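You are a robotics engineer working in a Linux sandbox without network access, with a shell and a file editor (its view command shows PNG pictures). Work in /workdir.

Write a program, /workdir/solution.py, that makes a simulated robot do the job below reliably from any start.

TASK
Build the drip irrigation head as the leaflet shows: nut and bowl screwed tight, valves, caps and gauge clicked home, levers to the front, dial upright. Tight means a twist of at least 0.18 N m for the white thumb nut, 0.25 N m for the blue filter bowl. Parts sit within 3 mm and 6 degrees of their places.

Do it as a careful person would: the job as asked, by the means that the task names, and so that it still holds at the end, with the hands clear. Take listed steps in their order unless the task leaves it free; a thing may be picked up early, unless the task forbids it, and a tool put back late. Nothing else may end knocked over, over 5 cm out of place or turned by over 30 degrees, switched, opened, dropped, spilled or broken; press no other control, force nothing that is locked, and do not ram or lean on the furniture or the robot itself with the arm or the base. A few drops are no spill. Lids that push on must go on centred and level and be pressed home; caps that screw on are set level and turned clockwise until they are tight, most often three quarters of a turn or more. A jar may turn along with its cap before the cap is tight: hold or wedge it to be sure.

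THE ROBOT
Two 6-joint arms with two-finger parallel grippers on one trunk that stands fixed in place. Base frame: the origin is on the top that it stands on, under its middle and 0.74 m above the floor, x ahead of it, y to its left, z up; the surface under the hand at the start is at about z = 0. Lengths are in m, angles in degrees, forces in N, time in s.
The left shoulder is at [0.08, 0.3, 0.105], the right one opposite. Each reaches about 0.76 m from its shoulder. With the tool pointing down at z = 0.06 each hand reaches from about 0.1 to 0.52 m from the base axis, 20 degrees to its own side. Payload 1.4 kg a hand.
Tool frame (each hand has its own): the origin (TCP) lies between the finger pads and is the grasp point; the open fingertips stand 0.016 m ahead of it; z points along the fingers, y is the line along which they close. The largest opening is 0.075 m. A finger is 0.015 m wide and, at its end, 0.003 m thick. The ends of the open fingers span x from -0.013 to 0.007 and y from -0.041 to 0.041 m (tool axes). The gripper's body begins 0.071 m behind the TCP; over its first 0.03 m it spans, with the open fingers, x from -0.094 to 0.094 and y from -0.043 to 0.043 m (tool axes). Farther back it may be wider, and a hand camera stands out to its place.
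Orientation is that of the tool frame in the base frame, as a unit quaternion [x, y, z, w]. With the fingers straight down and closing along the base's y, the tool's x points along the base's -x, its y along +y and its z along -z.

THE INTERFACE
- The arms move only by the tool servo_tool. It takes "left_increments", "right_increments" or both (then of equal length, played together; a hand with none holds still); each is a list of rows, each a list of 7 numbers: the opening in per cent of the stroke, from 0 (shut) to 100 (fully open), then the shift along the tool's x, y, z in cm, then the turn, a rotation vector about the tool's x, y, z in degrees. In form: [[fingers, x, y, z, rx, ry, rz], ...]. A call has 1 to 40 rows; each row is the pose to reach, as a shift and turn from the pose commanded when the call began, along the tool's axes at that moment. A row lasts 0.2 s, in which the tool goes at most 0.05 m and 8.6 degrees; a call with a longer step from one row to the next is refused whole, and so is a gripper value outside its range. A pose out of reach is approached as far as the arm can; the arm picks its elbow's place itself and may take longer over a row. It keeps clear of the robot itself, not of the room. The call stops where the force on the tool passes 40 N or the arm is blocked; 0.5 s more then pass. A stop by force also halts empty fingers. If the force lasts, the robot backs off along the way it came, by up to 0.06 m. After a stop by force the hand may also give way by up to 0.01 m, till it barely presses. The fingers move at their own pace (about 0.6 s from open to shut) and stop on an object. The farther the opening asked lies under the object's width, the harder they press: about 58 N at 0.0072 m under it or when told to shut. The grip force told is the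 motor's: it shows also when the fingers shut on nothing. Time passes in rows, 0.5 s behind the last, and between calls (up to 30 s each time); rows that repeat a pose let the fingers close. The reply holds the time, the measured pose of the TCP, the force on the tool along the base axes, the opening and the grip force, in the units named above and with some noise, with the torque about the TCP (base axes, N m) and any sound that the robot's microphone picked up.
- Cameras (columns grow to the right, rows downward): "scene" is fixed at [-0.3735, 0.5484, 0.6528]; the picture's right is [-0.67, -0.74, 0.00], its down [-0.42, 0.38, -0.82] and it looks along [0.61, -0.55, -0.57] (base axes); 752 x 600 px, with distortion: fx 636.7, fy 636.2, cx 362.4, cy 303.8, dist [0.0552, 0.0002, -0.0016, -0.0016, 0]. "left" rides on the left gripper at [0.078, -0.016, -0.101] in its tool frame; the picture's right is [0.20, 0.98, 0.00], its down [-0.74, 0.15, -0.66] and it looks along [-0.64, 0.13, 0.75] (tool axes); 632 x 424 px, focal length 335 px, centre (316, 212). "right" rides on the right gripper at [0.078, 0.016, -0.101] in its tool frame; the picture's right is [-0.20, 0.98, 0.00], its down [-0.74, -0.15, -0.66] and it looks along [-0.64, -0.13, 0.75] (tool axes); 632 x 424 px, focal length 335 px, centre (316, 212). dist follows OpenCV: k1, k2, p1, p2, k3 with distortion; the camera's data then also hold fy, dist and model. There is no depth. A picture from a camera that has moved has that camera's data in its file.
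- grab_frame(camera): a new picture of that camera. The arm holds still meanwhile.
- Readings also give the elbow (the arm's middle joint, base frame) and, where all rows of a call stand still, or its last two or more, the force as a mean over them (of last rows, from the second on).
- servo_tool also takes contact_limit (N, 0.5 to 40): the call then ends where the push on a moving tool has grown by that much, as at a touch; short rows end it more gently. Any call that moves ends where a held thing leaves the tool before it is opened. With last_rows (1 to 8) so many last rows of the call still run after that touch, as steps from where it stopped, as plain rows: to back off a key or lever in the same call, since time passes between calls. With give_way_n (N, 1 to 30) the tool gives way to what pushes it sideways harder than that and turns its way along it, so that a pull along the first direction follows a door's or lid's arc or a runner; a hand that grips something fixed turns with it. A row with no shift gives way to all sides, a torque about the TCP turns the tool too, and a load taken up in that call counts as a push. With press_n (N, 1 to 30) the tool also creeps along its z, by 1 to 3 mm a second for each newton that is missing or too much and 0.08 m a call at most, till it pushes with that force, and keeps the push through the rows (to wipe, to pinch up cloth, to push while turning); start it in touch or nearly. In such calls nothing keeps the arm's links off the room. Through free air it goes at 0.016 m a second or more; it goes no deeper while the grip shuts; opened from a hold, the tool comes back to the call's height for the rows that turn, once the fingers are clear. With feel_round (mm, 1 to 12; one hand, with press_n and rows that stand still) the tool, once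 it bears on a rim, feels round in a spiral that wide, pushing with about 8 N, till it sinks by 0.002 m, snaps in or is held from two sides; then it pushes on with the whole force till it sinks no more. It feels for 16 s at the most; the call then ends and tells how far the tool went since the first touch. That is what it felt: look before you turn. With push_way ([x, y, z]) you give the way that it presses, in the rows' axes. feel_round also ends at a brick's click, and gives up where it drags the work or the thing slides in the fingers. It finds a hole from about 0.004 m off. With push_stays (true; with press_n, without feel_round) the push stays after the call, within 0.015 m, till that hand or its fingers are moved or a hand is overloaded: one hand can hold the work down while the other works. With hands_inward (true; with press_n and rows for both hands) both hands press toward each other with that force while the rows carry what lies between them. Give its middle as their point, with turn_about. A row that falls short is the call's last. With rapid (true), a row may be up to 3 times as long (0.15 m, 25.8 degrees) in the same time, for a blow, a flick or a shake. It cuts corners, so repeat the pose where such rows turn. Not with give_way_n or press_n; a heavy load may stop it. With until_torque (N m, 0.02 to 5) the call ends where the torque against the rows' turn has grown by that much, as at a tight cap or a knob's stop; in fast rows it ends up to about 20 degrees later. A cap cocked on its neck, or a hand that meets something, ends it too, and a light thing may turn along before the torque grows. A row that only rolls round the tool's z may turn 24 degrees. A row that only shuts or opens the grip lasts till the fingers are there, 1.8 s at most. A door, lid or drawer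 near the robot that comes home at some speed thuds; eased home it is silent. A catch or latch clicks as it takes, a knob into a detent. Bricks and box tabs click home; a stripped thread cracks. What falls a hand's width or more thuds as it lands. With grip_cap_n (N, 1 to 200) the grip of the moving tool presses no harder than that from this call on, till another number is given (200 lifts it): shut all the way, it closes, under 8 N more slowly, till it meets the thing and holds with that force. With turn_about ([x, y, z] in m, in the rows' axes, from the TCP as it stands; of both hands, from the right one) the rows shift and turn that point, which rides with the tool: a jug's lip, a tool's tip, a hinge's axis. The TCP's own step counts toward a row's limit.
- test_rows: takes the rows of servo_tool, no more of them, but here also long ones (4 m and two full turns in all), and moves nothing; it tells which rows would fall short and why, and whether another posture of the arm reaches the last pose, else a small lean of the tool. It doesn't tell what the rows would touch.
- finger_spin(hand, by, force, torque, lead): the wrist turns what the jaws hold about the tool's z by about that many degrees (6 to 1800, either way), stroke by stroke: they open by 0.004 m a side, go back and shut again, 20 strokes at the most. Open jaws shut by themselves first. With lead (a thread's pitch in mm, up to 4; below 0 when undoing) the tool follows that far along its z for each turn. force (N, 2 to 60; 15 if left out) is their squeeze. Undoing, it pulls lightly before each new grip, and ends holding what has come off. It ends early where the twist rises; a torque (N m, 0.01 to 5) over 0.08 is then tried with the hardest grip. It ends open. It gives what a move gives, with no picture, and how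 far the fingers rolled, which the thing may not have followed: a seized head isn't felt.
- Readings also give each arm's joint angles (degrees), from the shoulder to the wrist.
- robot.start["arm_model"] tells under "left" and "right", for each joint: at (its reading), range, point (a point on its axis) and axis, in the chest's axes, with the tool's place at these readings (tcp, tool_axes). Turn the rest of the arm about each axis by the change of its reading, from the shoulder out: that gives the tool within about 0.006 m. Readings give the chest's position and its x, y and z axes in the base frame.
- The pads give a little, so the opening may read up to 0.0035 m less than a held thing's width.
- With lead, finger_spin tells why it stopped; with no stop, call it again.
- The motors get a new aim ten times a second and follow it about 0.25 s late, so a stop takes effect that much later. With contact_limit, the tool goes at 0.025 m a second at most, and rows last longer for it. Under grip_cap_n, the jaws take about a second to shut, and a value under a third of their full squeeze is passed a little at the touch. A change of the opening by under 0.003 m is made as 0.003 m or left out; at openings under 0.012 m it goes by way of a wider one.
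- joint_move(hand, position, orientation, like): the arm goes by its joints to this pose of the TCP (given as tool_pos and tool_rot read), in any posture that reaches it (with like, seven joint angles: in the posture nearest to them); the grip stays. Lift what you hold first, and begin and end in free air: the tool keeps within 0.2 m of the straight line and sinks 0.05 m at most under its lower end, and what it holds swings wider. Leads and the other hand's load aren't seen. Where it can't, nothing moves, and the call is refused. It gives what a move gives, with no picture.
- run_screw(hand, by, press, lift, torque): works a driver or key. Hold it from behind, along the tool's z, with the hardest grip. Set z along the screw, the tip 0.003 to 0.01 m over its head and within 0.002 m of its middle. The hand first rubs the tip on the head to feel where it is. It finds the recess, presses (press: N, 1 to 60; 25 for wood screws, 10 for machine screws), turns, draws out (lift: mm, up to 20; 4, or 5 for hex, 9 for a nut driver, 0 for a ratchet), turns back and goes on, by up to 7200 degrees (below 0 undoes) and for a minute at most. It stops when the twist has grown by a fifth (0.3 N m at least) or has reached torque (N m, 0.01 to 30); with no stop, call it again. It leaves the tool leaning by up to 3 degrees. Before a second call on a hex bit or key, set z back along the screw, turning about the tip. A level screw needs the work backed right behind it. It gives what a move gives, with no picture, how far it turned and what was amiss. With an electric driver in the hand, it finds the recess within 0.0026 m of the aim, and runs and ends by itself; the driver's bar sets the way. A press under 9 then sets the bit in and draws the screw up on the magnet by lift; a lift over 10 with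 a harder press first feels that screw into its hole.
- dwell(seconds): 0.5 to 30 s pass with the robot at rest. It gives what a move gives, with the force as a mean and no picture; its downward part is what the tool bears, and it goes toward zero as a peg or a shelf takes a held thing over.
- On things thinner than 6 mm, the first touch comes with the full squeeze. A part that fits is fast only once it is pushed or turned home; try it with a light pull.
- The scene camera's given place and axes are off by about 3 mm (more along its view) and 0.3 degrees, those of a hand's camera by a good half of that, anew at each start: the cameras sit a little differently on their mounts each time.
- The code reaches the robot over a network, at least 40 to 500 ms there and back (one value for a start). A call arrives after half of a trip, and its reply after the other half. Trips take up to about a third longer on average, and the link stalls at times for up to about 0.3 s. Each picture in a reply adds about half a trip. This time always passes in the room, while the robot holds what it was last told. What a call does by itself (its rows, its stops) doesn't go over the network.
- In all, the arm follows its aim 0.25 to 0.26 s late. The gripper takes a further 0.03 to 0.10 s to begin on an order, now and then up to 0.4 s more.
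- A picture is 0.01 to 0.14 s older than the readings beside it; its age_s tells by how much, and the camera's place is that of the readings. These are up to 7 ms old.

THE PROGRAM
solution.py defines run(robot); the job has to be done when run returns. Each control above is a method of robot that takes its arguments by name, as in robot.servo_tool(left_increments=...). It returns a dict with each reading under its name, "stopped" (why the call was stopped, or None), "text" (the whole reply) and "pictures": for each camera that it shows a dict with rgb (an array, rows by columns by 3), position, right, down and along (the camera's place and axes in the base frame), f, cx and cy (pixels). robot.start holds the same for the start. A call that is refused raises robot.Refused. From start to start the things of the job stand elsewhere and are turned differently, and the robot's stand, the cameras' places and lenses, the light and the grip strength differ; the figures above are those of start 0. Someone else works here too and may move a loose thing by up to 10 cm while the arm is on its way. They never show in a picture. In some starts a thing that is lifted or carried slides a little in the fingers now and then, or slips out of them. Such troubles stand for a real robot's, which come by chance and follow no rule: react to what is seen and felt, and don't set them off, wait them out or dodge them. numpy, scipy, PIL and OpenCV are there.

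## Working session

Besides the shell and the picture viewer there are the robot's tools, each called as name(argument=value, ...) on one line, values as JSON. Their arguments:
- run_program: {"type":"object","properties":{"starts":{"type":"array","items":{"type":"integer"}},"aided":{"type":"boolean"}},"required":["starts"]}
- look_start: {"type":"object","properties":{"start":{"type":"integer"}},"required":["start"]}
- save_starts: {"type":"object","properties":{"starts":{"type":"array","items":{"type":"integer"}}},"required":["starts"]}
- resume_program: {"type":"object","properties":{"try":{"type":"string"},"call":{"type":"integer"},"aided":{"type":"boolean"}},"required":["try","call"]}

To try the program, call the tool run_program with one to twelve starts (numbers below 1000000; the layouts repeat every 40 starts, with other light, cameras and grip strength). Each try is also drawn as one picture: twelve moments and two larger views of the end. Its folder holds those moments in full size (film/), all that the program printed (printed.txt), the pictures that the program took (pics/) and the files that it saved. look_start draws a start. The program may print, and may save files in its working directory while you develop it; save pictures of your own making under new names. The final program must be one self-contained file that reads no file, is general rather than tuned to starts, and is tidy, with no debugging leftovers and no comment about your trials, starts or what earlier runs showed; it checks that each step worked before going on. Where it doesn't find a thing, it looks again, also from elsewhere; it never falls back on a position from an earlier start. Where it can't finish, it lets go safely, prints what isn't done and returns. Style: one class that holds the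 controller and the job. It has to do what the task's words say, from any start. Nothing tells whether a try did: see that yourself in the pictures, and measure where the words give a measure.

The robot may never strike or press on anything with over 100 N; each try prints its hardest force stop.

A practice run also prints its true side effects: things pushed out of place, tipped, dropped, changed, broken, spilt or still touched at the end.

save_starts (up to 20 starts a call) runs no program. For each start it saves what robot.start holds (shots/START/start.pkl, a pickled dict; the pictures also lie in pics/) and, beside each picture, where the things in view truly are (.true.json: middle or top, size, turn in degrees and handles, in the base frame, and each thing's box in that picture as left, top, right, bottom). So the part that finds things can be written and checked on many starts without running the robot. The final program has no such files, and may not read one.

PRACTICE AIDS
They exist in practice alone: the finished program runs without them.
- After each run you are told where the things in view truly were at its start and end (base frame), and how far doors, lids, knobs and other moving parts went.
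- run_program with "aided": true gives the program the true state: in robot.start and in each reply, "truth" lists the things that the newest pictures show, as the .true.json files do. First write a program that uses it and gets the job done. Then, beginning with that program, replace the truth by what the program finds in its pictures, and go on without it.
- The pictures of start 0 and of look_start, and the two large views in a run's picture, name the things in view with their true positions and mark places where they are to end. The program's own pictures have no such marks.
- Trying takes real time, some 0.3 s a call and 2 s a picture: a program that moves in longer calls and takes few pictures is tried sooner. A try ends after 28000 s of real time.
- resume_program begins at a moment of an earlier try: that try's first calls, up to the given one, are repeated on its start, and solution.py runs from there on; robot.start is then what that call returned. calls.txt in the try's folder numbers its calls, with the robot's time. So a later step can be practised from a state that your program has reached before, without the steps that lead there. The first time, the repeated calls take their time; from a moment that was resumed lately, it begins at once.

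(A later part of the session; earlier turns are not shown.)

run_program(starts=[380,381,382,383,384,385,386,387,388,389,390,391])

```text
start 380: the program ran to its end; ended at 1516 s after 704 calls; force stops 0; side effects: none; picture: runs/054_start380/film.png
truly, at the start (base frame, m): red sealing ring middle [0.2, 0.57, 0.015], turned -90.0 degrees; orange filter pack middle [0.485, 0.52, 0.007], turned 171.0 degrees; orange filter pack middle [0.035, 0.446, 0.007], turned 119.0 degrees; orange filter pack middle [0.352, 0.573, 0.007], turned -161.0 degrees; orange filter pack middle [0.066, 0.61, 0.007], turned -49.0 degrees; white thumb nut middle [0.209, 0.703, 0.008], turned -112.0 degrees; blue filter bowl middle [0.35, 0.445, 0.029], turned 75.0 degrees; small white cap middle [0.352, 0.355, 0.009], turned 11.0 degrees; pressure gauge middle [0.35, 0.235, 0.03], turned -90.0 degrees; red valve middle [0.342, 0.025, 0.042], turned -90.0 degrees; black outlet head middle [0.057, 0.15, 0.013], turned -58.0 degrees; blue valve middle [0.342, 0.155, 0.042], turned -90.0 degrees; black outlet head middle [0.105, -0.027, 0.013], turned -52.0 degrees; yellow valve middle [0.342, -0.04, 0.042], turned -90.0 degrees; black outlet head middle [0.29, -0.007, 0.016], turned -54.0 degrees; green valve middle [0.342, 0.09, 0.042], turned -90.0 degrees
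truly, at the end (base frame, m): red sealing ring middle [0.22, 0.416, 0.053], turned -40.0 degrees; blue filter bowl middle [0.22, 0.415, 0.111], turned -109.0 degrees; small white cap middle [0.22, 0.415, 0.164], turned 12.0 degrees; pressure gauge middle [0.22, 0.33, 0.066], turned -90.0 degrees; red valve middle [0.213, 0.26, 0.078], turned -91.0 degrees; black outlet head middle [0.22, 0.157, 0.117], turned 0.0 degrees; blue valve middle [0.212, 0.208, 0.078], turned -90.0 degrees; black outlet head middle [0.22, 0.104, 0.116], turned 0.0 degrees; yellow valve middle [0.213, 0.156, 0.078], turned -90.0 degrees; black outlet head middle [0.22, 0.208, 0.117], turned -90.0 degrees; green valve middle [0.213, 0.104, 0.078], turned -91.0 degrees; black outlet head middle [0.22, 0.26, 0.117], turned -90.0 degrees; drip manifold middle [0.22, 0.28, 0.07], turned -90.0 degrees
Trouble: the ring slipped out of the fingers.
Trouble: the head slipped out of the fingers.
The head is built.

start 381: the program ran to its end; ended at 1386 s after 661 calls; force stops 0; side effects: none; picture: runs/054_start381/film.png
truly, at the start (base frame, m): red sealing ring middle [0.25, 0.32, 0.015], turned -90.0 degrees; orange filter pack middle [0.476, 0.129, 0.007], turned 104.0 degrees; orange filter pack middle [0.154, 0.015, 0.007], turned 176.0 degrees; orange filter pack middle [0.397, 0.292, 0.007], turned -29.0 degrees; orange filter pack middle [0.385, 0.481, 0.007], turned 22.0 degrees; white thumb nut middle [0.243, 0.453, 0.008], turned -78.0 degrees; blue filter bowl middle [0.56, 0.166, 0.056], turned -63.0 degrees; pressure gauge middle [0.4, -0.015, 0.03], turned -90.0 degrees; red valve middle [0.392, -0.225, 0.042], turned -90.0 degrees; black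 outlet head middle [0.147, -0.162, 0.013], turned 6.0 degrees; blue valve middle [0.392, -0.095, 0.042], turned -90.0 degrees; black outlet head middle [0.17, -0.254, 0.016], turned -121.0 degrees; yellow valve middle [0.392, -0.29, 0.042], turned -90.0 degrees; black outlet head middle [0.301, -0.278, 0.016], turned -70.0 degrees; green valve middle [0.392, -0.16, 0.042], turned -90.0 degrees; black outlet head middle [0.224, -0.24, 0.013], turned 176.0 degrees
truly, at the end (base frame, m): blue filter bowl middle [0.27, 0.165, 0.111], turned -68.0 degrees; small white cap middle [0.27, 0.165, 0.164], turned -107.0 degrees; pressure gauge middle [0.27, 0.08, 0.066], turned -90.0 degrees; red valve middle [0.262, 0.01, 0.078], turned -90.0 degrees; black outlet head middle [0.269, -0.146, 0.116], turned -90.0 degrees; blue valve middle [0.262, -0.042, 0.078], turned -90.0 degrees; black outlet head middle [0.27, -0.042, 0.116], turned -91.0 degrees; yellow valve middle [0.262, -0.094, 0.078], turned -89.0 degrees; black outlet head middle [0.27, 0.01, 0.116], turned 90.0 degrees; green valve middle [0.262, -0.146, 0.078], turned -90.0 degrees; black outlet head middle [0.269, -0.094, 0.116], turned -179.0 degrees
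Trouble: the head is not where it was seen.
Trouble: the fingers did not close on the head (gap 33 mm).
The head is built.

start 382: the program ran to its end; ended at 1486 s after 666 calls; force stops 0; side effects: none; picture: runs/054_start382/film.png
truly, at the start (base frame, m): red sealing ring middle [0.25, 0.32, 0.015], turned -90.0 degrees; orange filter pack middle [0.592, 0.232, 0.007], turned 19.0 degrees; orange filter pack middle [0.476, 0.399, 0.007], turned 99.0 degrees; orange filter pack middle [0.24, 0.417, 0.007], turned -116.0 degrees; white thumb nut middle [0.309, 0.445, 0.008], turned 37.0 degrees; blue filter bowl middle [0.399, 0.249, 0.029], turned 69.0 degrees; red valve middle [0.392, -0.225, 0.042], turned -90.0 degrees; black outlet head middle [0.152, -0.28, 0.013], turned -153.0 degrees; blue valve middle [0.392, -0.095, 0.042], turned -90.0 degrees; black outlet head middle [0.227, -0.349, 0.013], turned -143.0 degrees; yellow valve middle [0.392, -0.29, 0.042], turned -90.0 degrees; black outlet head middle [0.269, -0.247, 0.016], turned -116.0 degrees; green valve middle [0.392, -0.16, 0.042], turned -90.0 degrees; black outlet head middle [0.288, -0.298, 0.016], turned -94.0 degrees; drip manifold middle [0.27, 0.03, 0.07], turned -90.0 degrees; leaflet middle [0.654, -0.088, 0.133], turned -91.0 degrees
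truly, at the end (base frame, m): red sealing ring middle [0.269, 0.165, 0.053], turned -88.0 degrees; blue filter bowl middle [0.27, 0.165, 0.111], turned 159.0 degrees; small white cap middle [0.27, 0.165, 0.164], turned -71.0 degrees; pressure gauge middle [0.27, 0.08, 0.066], turned -90.0 degrees; red valve middle [0.262, 0.01, 0.078], turned -89.0 degrees; black outlet head middle [0.269, -0.148, 0.117], turned 90.0 degrees; blue valve middle [0.262, -0.042, 0.078], turned -89.0 degrees; black outlet head middle [0.27, -0.095, 0.116], turned -89.0 degrees; yellow valve middle [0.262, -0.094, 0.078], turned -90.0 degrees; black outlet head middle [0.27, -0.042, 0.116], turned -91.0 degrees; green valve middle [0.262, -0.147, 0.078], turned -89.0 degrees; black outlet head middle [0.27, 0.01, 0.116], turned 91.0 degrees
The head is built.

start 383: the program ran to its end; ended at 1495 s after 662 calls; force stops 0; side effects: none; picture: runs/054_start383/film.png
truly, at the start (base frame, m): red sealing ring middle [0.25, 0.32, 0.015], turned -90.0 degrees; orange filter pack middle [0.448, 0.084, 0.007], turned 44.0 degrees; orange filter pack middle [0.127, 0.11, 0.007], turned 130.0 degrees; orange filter pack middle [0.602, 0.207, 0.007], turned 145.0 degrees; orange filter pack middle [0.534, 0.411, 0.007], turned 121.0 degrees; white thumb nut middle [0.428, 0.339, 0.008], turned -81.0 degrees; blue filter bowl middle [0.392, 0.214, 0.056], turned -106.0 degrees; small white cap middle [0.347, 0.105, 0.009], turned -77.0 degrees; pressure gauge middle [0.4, -0.015, 0.03], turned -90.0 degrees; red valve middle [0.392, -0.225, 0.042], turned -90.0 degrees; black outlet head middle [0.158, -0.245, 0.013], turned -18.0 degrees; blue valve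 middle [0.392, -0.095, 0.042], turned -90.0 degrees; black outlet head middle [0.283, -0.344, 0.016], turned -91.0 degrees; yellow valve middle [0.392, -0.29, 0.042], turned -90.0 degrees; black outlet head middle [0.216, -0.255, 0.013], turned -16.0 degrees; green valve middle [0.392, -0.16, 0.042], turned -90.0 degrees
truly, at the end (base frame, m): red sealing ring middle [0.269, 0.166, 0.053], turned -90.0 degrees; blue filter bowl middle [0.27, 0.165, 0.111], turned -110.0 degrees; small white cap middle [0.27, 0.165, 0.164], turned -32.0 degrees; pressure gauge middle [0.27, 0.08, 0.066], turned -90.0 degrees; red valve middle [0.262, 0.01, 0.078], turned -89.0 degrees; black outlet head middle [0.27, -0.042, 0.116], turned 180.0 degrees; blue valve middle [0.262, -0.042, 0.078], turned -89.0 degrees; black outlet head middle [0.27, 0.01, 0.116], turned 90.0 degrees; yellow valve middle [0.262, -0.094, 0.078], turned -89.0 degrees; black outlet head middle [0.27, -0.094, 0.116], turned -180.0 degrees; green valve middle [0.262, -0.146, 0.078], turned -89.0 degrees; black outlet head middle [0.27, -0.146, 0.116], turned 90.0 degrees
Trouble: the head is not where it was seen.
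The head is built.

start 384: the program ran to its end; ended at 1581 s after 693 calls; force stops 0; side effects: none; picture: runs/054_start384/film.png
truly, at the start (base frame, m): red sealing ring middle [0.25, 0.42, 0.015], turned -90.0 degrees; orange filter pack middle [0.48, 0.055, 0.007], turned 168.0 degrees; orange filter pack middle [0.473, 0.153, 0.007], turned 0.0 degrees; orange filter pack middle [0.589, 0.427, 0.007], turned -50.0 degrees; orange filter pack middle [0.331, 0.484, 0.007], turned 25.0 degrees; white thumb nut middle [0.404, 0.461, 0.008], turned 101.0 degrees; blue filter bowl middle [0.458, 0.34, 0.029], turned -115.0 degrees; small white cap middle [0.354, 0.201, 0.009], turned -110.0 degrees; pressure gauge middle [0.359, 0.111, 0.024], turned 100.0 degrees; red valve middle [0.392, -0.125, 0.042], turned -90.0 degrees; black outlet head middle [0.123, -0.096, 0.016], turned -54.0 degrees; blue valve middle [0.392, 0.005, 0.042], turned -90.0 degrees; black outlet head middle [0.179, -0.181, 0.016], turned -123.0 degrees; yellow valve middle [0.392, -0.19, 0.042], turned -90.0 degrees; black outlet head middle [0.316, -0.132, 0.013], turned -132.0 degrees; green valve middle [0.392, -0.06, 0.042], turned -90.0 degrees
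truly, at the end (base frame, m): red sealing ring middle [0.269, 0.265, 0.053], turned 169.0 degrees; blue filter bowl middle [0.27, 0.265, 0.111], turned -153.0 degrees; small white cap middle [0.27, 0.265, 0.164], turned -34.0 degrees; pressure gauge middle [0.27, 0.18, 0.066], turned -90.0 degrees; red valve middle [0.262, 0.11, 0.078], turned -90.0 degrees; black outlet head middle [0.27, 0.11, 0.116], turned -1.0 degrees; blue valve middle [0.262, 0.058, 0.078], turned -90.0 degrees; black outlet head middle [0.27, 0.058, 0.116], turned 89.0 degrees; yellow valve middle [0.262, 0.006, 0.078], turned -89.0 degrees; black outlet head middle [0.27, -0.046, 0.116], turned -179.0 degrees; green valve middle [0.262, -0.046, 0.078], turned -90.0 degrees; black outlet head middle [0.27, 0.006, 0.116], turned -90.0 degrees; drip manifold middle [0.27, 0.13, 0.07], turned -90.0 degrees
Trouble: the pack is not where it was seen.
Trouble: the pack is not where it was seen.
The head is built.

start 385: the program ran to its end; ended at 1347 s after 618 calls; force stops 0; side effects: none; picture: runs/054_start385/film.png
truly, at the start (base frame, m): red sealing ring middle [0.25, 0.22, 0.015], turned -90.0 degrees; orange filter pack middle [0.378, 0.07, 0.007], turned -156.0 degrees; orange filter pack middle [0.157, -0.076, 0.007], turned 48.0 degrees; orange filter pack middle [0.363, 0.155, 0.007], turned 79.0 degrees; orange filter pack middle [0.139, 0.207, 0.007], turned -63.0 degrees; white thumb nut middle [0.35, 0.348, 0.008], turned -153.0 degrees; blue filter bowl middle [0.539, 0.139, 0.029], turned 89.0 degrees; small white cap middle [0.356, -0.056, 0.009], turned -93.0 degrees; pressure gauge middle [0.439, -0.069, 0.017], turned -81.0 degrees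; red valve middle [0.392, -0.325, 0.042], turned -90.0 degrees; blue valve middle [0.392, -0.195, 0.042], turned -90.0 degrees; black outlet head middle [0.19, -0.433, 0.016], turned -73.0 degrees; yellow valve middle [0.392, -0.39, 0.042], turned -90.0 degrees; black outlet head middle [0.311, -0.332, 0.013], turned 93.0 degrees; green valve middle [0.392, -0.26, 0.042], turned -90.0 degrees; black outlet head middle [0.305, -0.382, 0.016], turned -88.0 degrees
truly, at the end (base frame, m): red sealing ring middle [0.271, 0.064, 0.053], turned -134.0 degrees; blue filter bowl middle [0.27, 0.065, 0.111], turned 70.0 degrees; small white cap middle [0.27, 0.065, 0.164], turned -63.0 degrees; pressure gauge middle [0.27, -0.02, 0.066], turned -90.0 degrees; red valve middle [0.262, -0.09, 0.078], turned -89.0 degrees; black outlet head middle [0.27, -0.194, 0.116], turned 1.0 degrees; blue valve middle [0.262, -0.142, 0.078], turned -89.0 degrees; black outlet head middle [0.27, -0.09, 0.116], turned -1.0 degrees; yellow valve middle [0.262, -0.194, 0.078], turned -89.0 degrees; black outlet head middle [0.27, -0.246, 0.117], turned -179.0 degrees; green valve middle [0.262, -0.246, 0.078], turned -90.0 degrees; black outlet head middle [0.27, -0.142, 0.116], turned -90.0 degrees
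The head is built.

start 386: the program ran to its end; ended at 1344 s after 662 calls; force stops 0; side effects: none; picture: runs/054_start386/film.png
truly, at the start (base frame, m): red sealing ring middle [0.25, 0.02, 0.015], turned -90.0 degrees; orange filter pack middle [0.151, 0.074, 0.007], turned 168.0 degrees; orange filter pack middle [0.163, -0.088, 0.007], turned 162.0 degrees; orange filter pack middle [0.326, 0.13, 0.007], turned -122.0 degrees; orange filter pack middle [0.42, -0.172, 0.007], turned -91.0 degrees; white thumb nut middle [0.327, 0.057, 0.008], turned 162.0 degrees; blue filter bowl middle [0.483, -0.038, 0.029], turned 40.0 degrees; small white cap middle [0.372, -0.229, 0.009], turned 28.0 degrees; pressure gauge middle [0.4, -0.315, 0.03], turned -90.0 degrees; red valve middle [0.392, -0.525, 0.042], turned -90.0 degrees; black outlet head middle [0.103, -0.429, 0.016], turned -112.0 degrees; blue valve middle [0.392, -0.395, 0.042], turned -90.0 degrees; black outlet head middle [0.114, -0.613, 0.016], turned -84.0 degrees; yellow valve middle [0.392, -0.59, 0.042], turned -90.0 degrees; black outlet head middle [0.186, -0.457, 0.016], turned -89.0 degrees; green valve middle [0.392, -0.46, 0.042], turned -90.0 degrees
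truly, at the end (base frame, m): red sealing ring middle [0.27, -0.135, 0.053], turned -136.0 degrees; orange filter pack middle [0.269, -0.135, 0.107], turned 167.0 degrees; orange filter pack middle [0.27, -0.136, 0.121], turned -122.0 degrees; orange filter pack middle [0.27, -0.135, 0.093], turned -91.0 degrees; white thumb nut middle [0.27, -0.135, 0.135], turned 159.0 degrees; blue filter bowl middle [0.27, -0.135, 0.111], turned -144.0 degrees; small white cap middle [0.27, -0.135, 0.164], turned 31.0 degrees; pressure gauge middle [0.27, -0.22, 0.066], turned -90.0 degrees; red valve middle [0.262, -0.29, 0.078], turned -89.0 degrees; black outlet head middle [0.269, -0.29, 0.116], turned -90.0 degrees; blue valve middle [0.262, -0.342, 0.078], turned -90.0 degrees; black outlet head middle [0.269, -0.394, 0.116], turned -91.0 degrees; yellow valve middle [0.261, -0.394, 0.078], turned -90.0 degrees; black outlet head middle [0.269, -0.342, 0.116], turned -91.0 degrees; green valve middle [0.262, -0.446, 0.078], turned -89.0 degrees; black outlet head middle [0.269, -0.446, 0.116], turned -90.0 degrees
Trouble: the bowl slipped out of the fingers.
The head is built.

start 387: the program ran to its end; ended at 1439 s after 667 calls; force stops 1, the hardest at 40 N; side effects: none; picture: runs/054_start387/film.png
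truly, at the start (base frame, m): red sealing ring middle [0.25, 0.32, 0.015], turned -90.0 degrees; orange filter pack middle [0.498, -0.054, 0.007], turned 46.0 degrees; orange filter pack middle [0.346, 0.505, 0.007], turned -150.0 degrees; orange filter pack middle [0.197, 0.429, 0.007], turned 113.0 degrees; orange filter pack middle [0.583, 0.396, 0.007], turned 33.0 degrees; white thumb nut middle [0.342, 0.372, 0.008], turned -55.0 degrees; blue filter bowl middle [0.451, 0.306, 0.029], turned -22.0 degrees; small white cap middle [0.402, 0.175, 0.009], turned -109.0 degrees; pressure gauge middle [0.384, 0.062, 0.022], turned -143.0 degrees; red valve middle [0.392, -0.225, 0.042], turned -90.0 degrees; black outlet head middle [0.166, -0.14, 0.016], turned -85.0 degrees; blue valve middle [0.392, -0.095, 0.042], turned -90.0 degrees; black outlet head middle [0.112, -0.184, 0.016], turned -70.0 degrees; yellow valve middle [0.392, -0.29, 0.042], turned -90.0 degrees; black outlet head middle [0.28, -0.247, 0.016], turned -117.0 degrees; green valve middle [0.345, -0.157, 0.01], turned -84.0 degrees
truly, at the end (base frame, m): red sealing ring middle [0.269, 0.166, 0.053], turned -93.0 degrees; blue filter bowl middle [0.27, 0.165, 0.111], turned 110.0 degrees; small white cap middle [0.27, 0.165, 0.164], turned -108.0 degrees; pressure gauge middle [0.27, 0.08, 0.066], turned -89.0 degrees; red valve middle [0.262, 0.01, 0.078], turned -90.0 degrees; black outlet head middle [0.269, -0.094, 0.116], turned 180.0 degrees; blue valve middle [0.262, -0.042, 0.078], turned -90.0 degrees; black outlet head middle [0.269, -0.042, 0.116], turned -91.0 degrees; yellow valve middle [0.262, -0.094, 0.078], turned -90.0 degrees; black outlet head middle [0.269, -0.146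, 0.116], turned -180.0 degrees; green valve middle [0.261, -0.146, 0.078], turned -89.0 degrees; black outlet head middle [0.269, 0.01, 0.116], turned -89.0 degrees
Trouble: the head is not where it was seen.
The head is built.

start 388: the program ran to its end; ended at 1545 s after 688 calls; force stops 0; side effects: none; picture: runs/054_start388/film.png
truly, at the start (base frame, m): red sealing ring middle [0.25, 0.22, 0.015], turned -90.0 degrees; orange filter pack middle [0.163, -0.012, 0.007], turned 67.0 degrees; orange filter pack middle [0.439, 0.048, 0.007], turned -36.0 degrees; orange filter pack middle [0.473, -0.058, 0.007], turned 9.0 degrees; orange filter pack middle [0.368, 0.148, 0.007], turned -11.0 degrees; white thumb nut middle [0.28, 0.323, 0.008], turned -68.0 degrees; blue filter bowl middle [0.516, 0.199, 0.029], turned -91.0 degrees; small white cap middle [0.36, -0.024, 0.009], turned -84.0 degrees; pressure gauge middle [0.4, -0.115, 0.03], turned -90.0 degrees; red valve middle [0.392, -0.325, 0.042], turned -90.0 degrees; black outlet head middle [0.143, -0.333, 0.013], turned -139.0 degrees; blue valve middle [0.392, -0.195, 0.042], turned -90.0 degrees; black outlet head middle [0.156, -0.416, 0.016], turned -60.0 degrees; yellow valve middle [0.392, -0.39, 0.042], turned -90.0 degrees; black outlet head middle [0.336, -0.344, 0.016], turned -97.0 degrees; green valve middle [0.392, -0.26, 0.042], turned -90.0 degrees
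truly, at the end (base frame, m): red sealing ring middle [0.27, 0.065, 0.053], turned -75.0 degrees; blue filter bowl middle [0.27, 0.065, 0.111], turned 102.0 degrees; small white cap middle [0.27, 0.065, 0.164], turned -53.0 degrees; pressure gauge middle [0.27, -0.02, 0.066], turned -91.0 degrees; red valve middle [0.262, -0.09, 0.078], turned -90.0 degrees; black outlet head middle [0.268, -0.246, 0.116], turned 90.0 degrees; blue valve middle [0.262, -0.142, 0.078], turned -90.0 degrees; black outlet head middle [0.269, -0.142, 0.116], turned -90.0 degrees; yellow valve middle [0.262, -0.194, 0.078], turned -91.0 degrees; black outlet head middle [0.269, -0.195, 0.116], turned -90.0 degrees; green valve middle [0.261, -0.246, 0.078], turned -91.0 degrees; black outlet head middle [0.27, -0.09, 0.116], turned -90.0 degrees
Trouble: the fingers did not close on the pack (gap 0 mm).
Trouble: the pack is not where it was seen.
Trouble: the green valve slid through the fingers.
The head is built.

start 389: the program ran to its end; ended at 1605 s after 747 calls; force stops 0; side effects: none; picture: runs/054_start389/film.png
truly, at the start (base frame, m): red sealing ring middle [0.25, 0.22, 0.015], turned -90.0 degrees; orange filter pack middle [0.448, 0.09, 0.007], turned -177.0 degrees; orange filter pack middle [0.317, 0.333, 0.007], turned 39.0 degrees; orange filter pack middle [0.371, 0.176, 0.007], turned -52.0 degrees; orange filter pack middle [0.387, 0.013, 0.007], turned -125.0 degrees; white thumb nut middle [0.194, 0.352, 0.008], turned 137.0 degrees; blue filter bowl middle [0.485, 0.219, 0.029], turned -18.0 degrees; small white cap middle [0.395, -0.054, 0.009], turned 79.0 degrees; pressure gauge middle [0.4, -0.115, 0.03], turned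 -90.0 degrees; red valve middle [0.392, -0.325, 0.042], turned -90.0 degrees; black outlet head middle [0.214, -0.356, 0.013], turned 16.0 degrees; blue valve middle [0.392, -0.195, 0.042], turned -90.0 degrees; yellow valve middle [0.392, -0.39, 0.042], turned -90.0 degrees; black outlet head middle [0.306, -0.351, 0.013], turned 18.0 degrees; green valve middle [0.392, -0.26, 0.042], turned -90.0 degrees; black outlet head middle [0.308, -0.417, 0.013], turned -122.0 degrees
truly, at the end (base frame, m): red sealing ring middle [0.27, 0.064, 0.053], turned -40.0 degrees; blue filter bowl middle [0.27, 0.065, 0.111], turned 59.0 degrees; small white cap middle [0.27, 0.065, 0.164], turned 80.0 degrees; pressure gauge middle [0.27, -0.02, 0.066], turned -90.0 degrees; red valve middle [0.262, -0.09, 0.078], turned -89.0 degrees; black outlet head middle [0.27, -0.246, 0.116], turned 180.0 degrees; blue valve middle [0.262, -0.142, 0.078], turned -89.0 degrees; black outlet head middle [0.27, -0.09, 0.117], turned 179.0 degrees; yellow valve middle [0.262, -0.194, 0.078], turned -90.0 degrees; black outlet head middle [0.27, -0.142, 0.116], turned 0.0 degrees; green valve middle [0.262, -0.246, 0.078], turned -90.0 degrees; black outlet head middle [0.27, -0.194, 0.116], turned -91.0 degrees
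The head is built.

start 390: the program ran to its end; ended at 1441 s after 638 calls; force stops 1, the hardest at 40 N; side effects: none; picture: runs/054_start390/film.png
truly, at the start (base frame, m): red sealing ring middle [0.2, 0.47, 0.015], turned -90.0 degrees; orange filter pack middle [0.487, 0.461, 0.007], turned 165.0 degrees; orange filter pack middle [0.055, 0.147, 0.007], turned 114.0 degrees; orange filter pack middle [0.05, 0.465, 0.007], turned 117.0 degrees; orange filter pack middle [0.45, 0.333, 0.007], turned -14.0 degrees; white thumb nut middle [0.326, 0.672, 0.008], turned -64.0 degrees; blue filter bowl middle [0.343, 0.462, 0.029], turned -26.0 degrees; small white cap middle [0.306, 0.311, 0.009], turned -110.0 degrees; red valve middle [0.342, -0.075, 0.042], turned -90.0 degrees; black outlet head middle [0.129, -0.015, 0.016], turned -110.0 degrees; black outlet head middle [0.169, -0.171, 0.016], turned -77.0 degrees; yellow valve middle [0.342, -0.14, 0.042], turned -90.0 degrees; black outlet head middle [0.218, -0.117, 0.016], turned -100.0 degrees; green valve middle [0.342, -0.01, 0.042], turned -90.0 degrees; black outlet head middle [0.175, -0.096, 0.016], turned -90.0 degrees; drip manifold middle [0.22, 0.18, 0.07], turned -90.0 degrees
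truly, at the end (base frame, m): red sealing ring middle [0.221, 0.315, 0.053], turned -135.0 degrees; blue filter bowl middle [0.22, 0.315, 0.111], turned -170.0 degrees; small white cap middle [0.22, 0.315, 0.164], turned -50.0 degrees; pressure gauge middle [0.22, 0.23, 0.066], turned -90.0 degrees; red valve middle [0.212, 0.16, 0.078], turned -92.0 degrees; black outlet head middle [0.22, 0.16, 0.116], turned -91.0 degrees; blue valve middle [0.212, 0.108, 0.078], turned -90.0 degrees; black outlet head middle [0.22, 0.004, 0.116], turned -179.0 degrees; yellow valve middle [0.212, 0.056, 0.078], turned -90.0 degrees; black outlet head middle [0.22, 0.056, 0.116], turned -90.0 degrees; green valve middle [0.212, 0.004, 0.078], turned -89.0 degrees; black outlet head middle [0.22, 0.108, 0.116], turned -89.0 degrees; drip manifold middle [0.22, 0.18, 0.07], turned -90.0 degrees
The head is built.

start 391: the program ran to its end; ended at 1345 s after 601 calls; force stops 1, the hardest at 40 N; side effects: none; picture: runs/054_start391/film.png
truly, at the start (base frame, m): red sealing ring middle [0.25, 0.22, 0.015], turned -90.0 degrees; orange filter pack middle [0.128, 0.04, 0.007], turned 21.0 degrees; orange filter pack middle [0.099, 0.115, 0.007], turned -175.0 degrees; orange filter pack middle [0.412, 0.143, 0.007], turned 56.0 degrees; white thumb nut middle [0.348, 0.274, 0.008], turned 29.0 degrees; blue filter bowl middle [0.46, 0.247, 0.029], turned -147.0 degrees; small white cap middle [0.364, -0.048, 0.009], turned -37.0 degrees; pressure gauge middle [0.4, -0.115, 0.03], turned -90.0 degrees; red valve middle [0.392, -0.325, 0.042], turned -90.0 degrees; black outlet head middle [0.184, -0.277, 0.016], turned -127.0 degrees;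 blue valve middle [0.392, -0.195, 0.042], turned -90.0 degrees; black outlet head middle [0.229, -0.387, 0.016], turned -88.0 degrees; yellow valve middle [0.392, -0.39, 0.042], turned -90.0 degrees; black outlet head middle [0.311, -0.339, 0.016], turned -76.0 degrees; green valve middle [0.392, -0.26, 0.042], turned -90.0 degrees; black outlet head middle [0.335, -0.409, 0.016], turned -84.0 degrees
truly, at the end (base frame, m): red sealing ring middle [0.27, 0.064, 0.053], turned -61.0 degrees; blue filter bowl middle [0.27, 0.065, 0.111], turned 71.0 degrees; small white cap middle [0.27, 0.065, 0.164], turned -23.0 degrees; pressure gauge middle [0.27, -0.02, 0.066], turned -90.0 degrees; red valve middle [0.262, -0.09, 0.078], turned -90.0 degrees; black outlet head middle [0.269, -0.142, 0.116], turned -90.0 degrees; blue valve middle [0.262, -0.142, 0.078], turned -89.0 degrees; black outlet head middle [0.27, -0.09, 0.116], turned -91.0 degrees; yellow valve middle [0.262, -0.194, 0.078], turned -90.0 degrees; black outlet head middle [0.27, -0.194, 0.116], turned -90.0 degrees; green valve middle [0.262, -0.246, 0.078], turned -89.0 degrees; black outlet head middle [0.269, -0.246, 0.116], turned -91.0 degrees
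The head is built.
```

View /workdir/runs/054_start380/film.png

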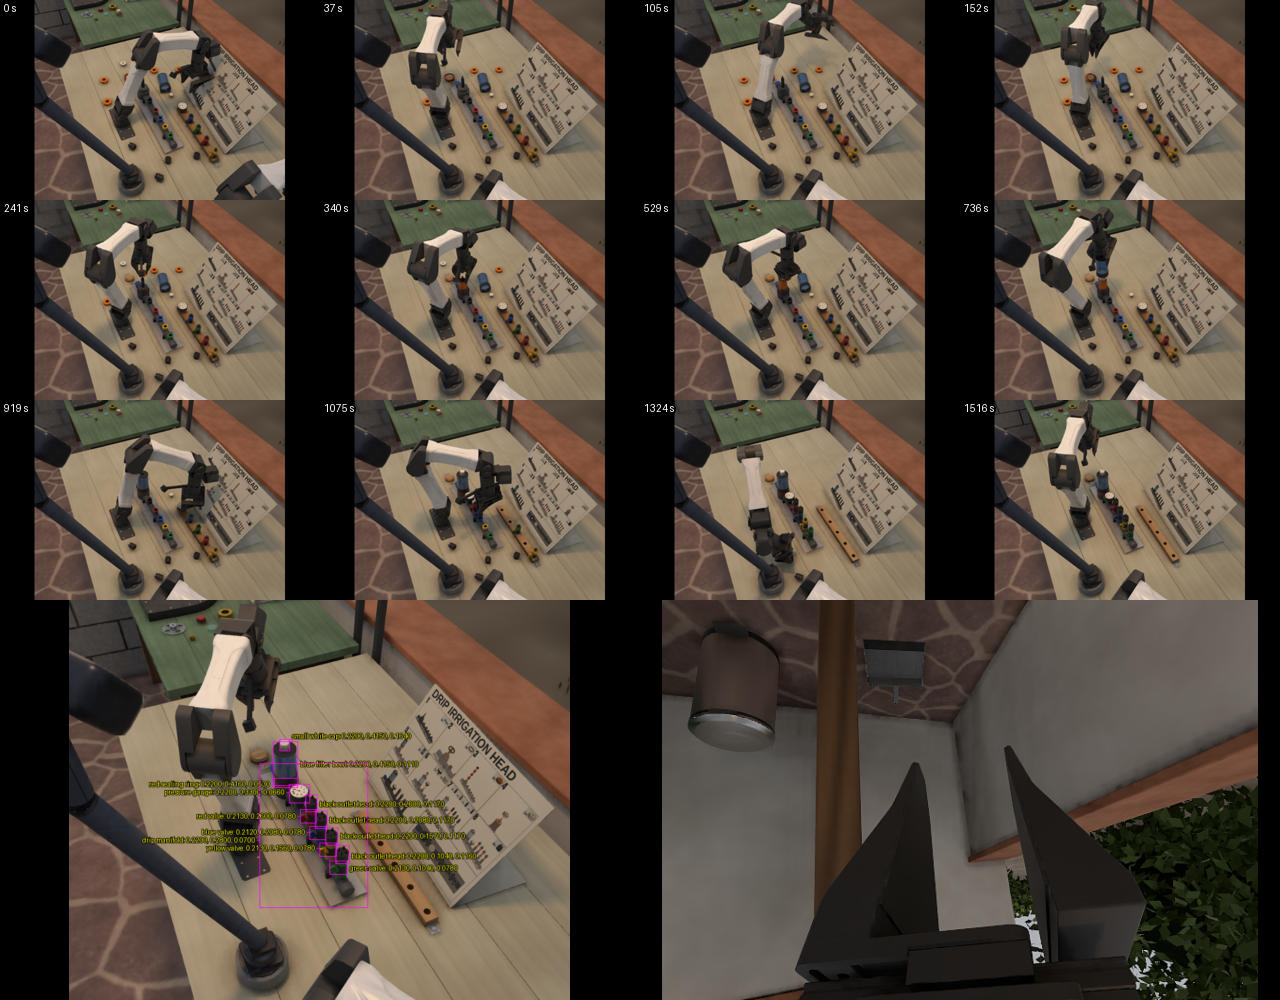

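```bash
cd /workdir; cmp solution.py v/final_054.py && echo same
```

```text
same
```

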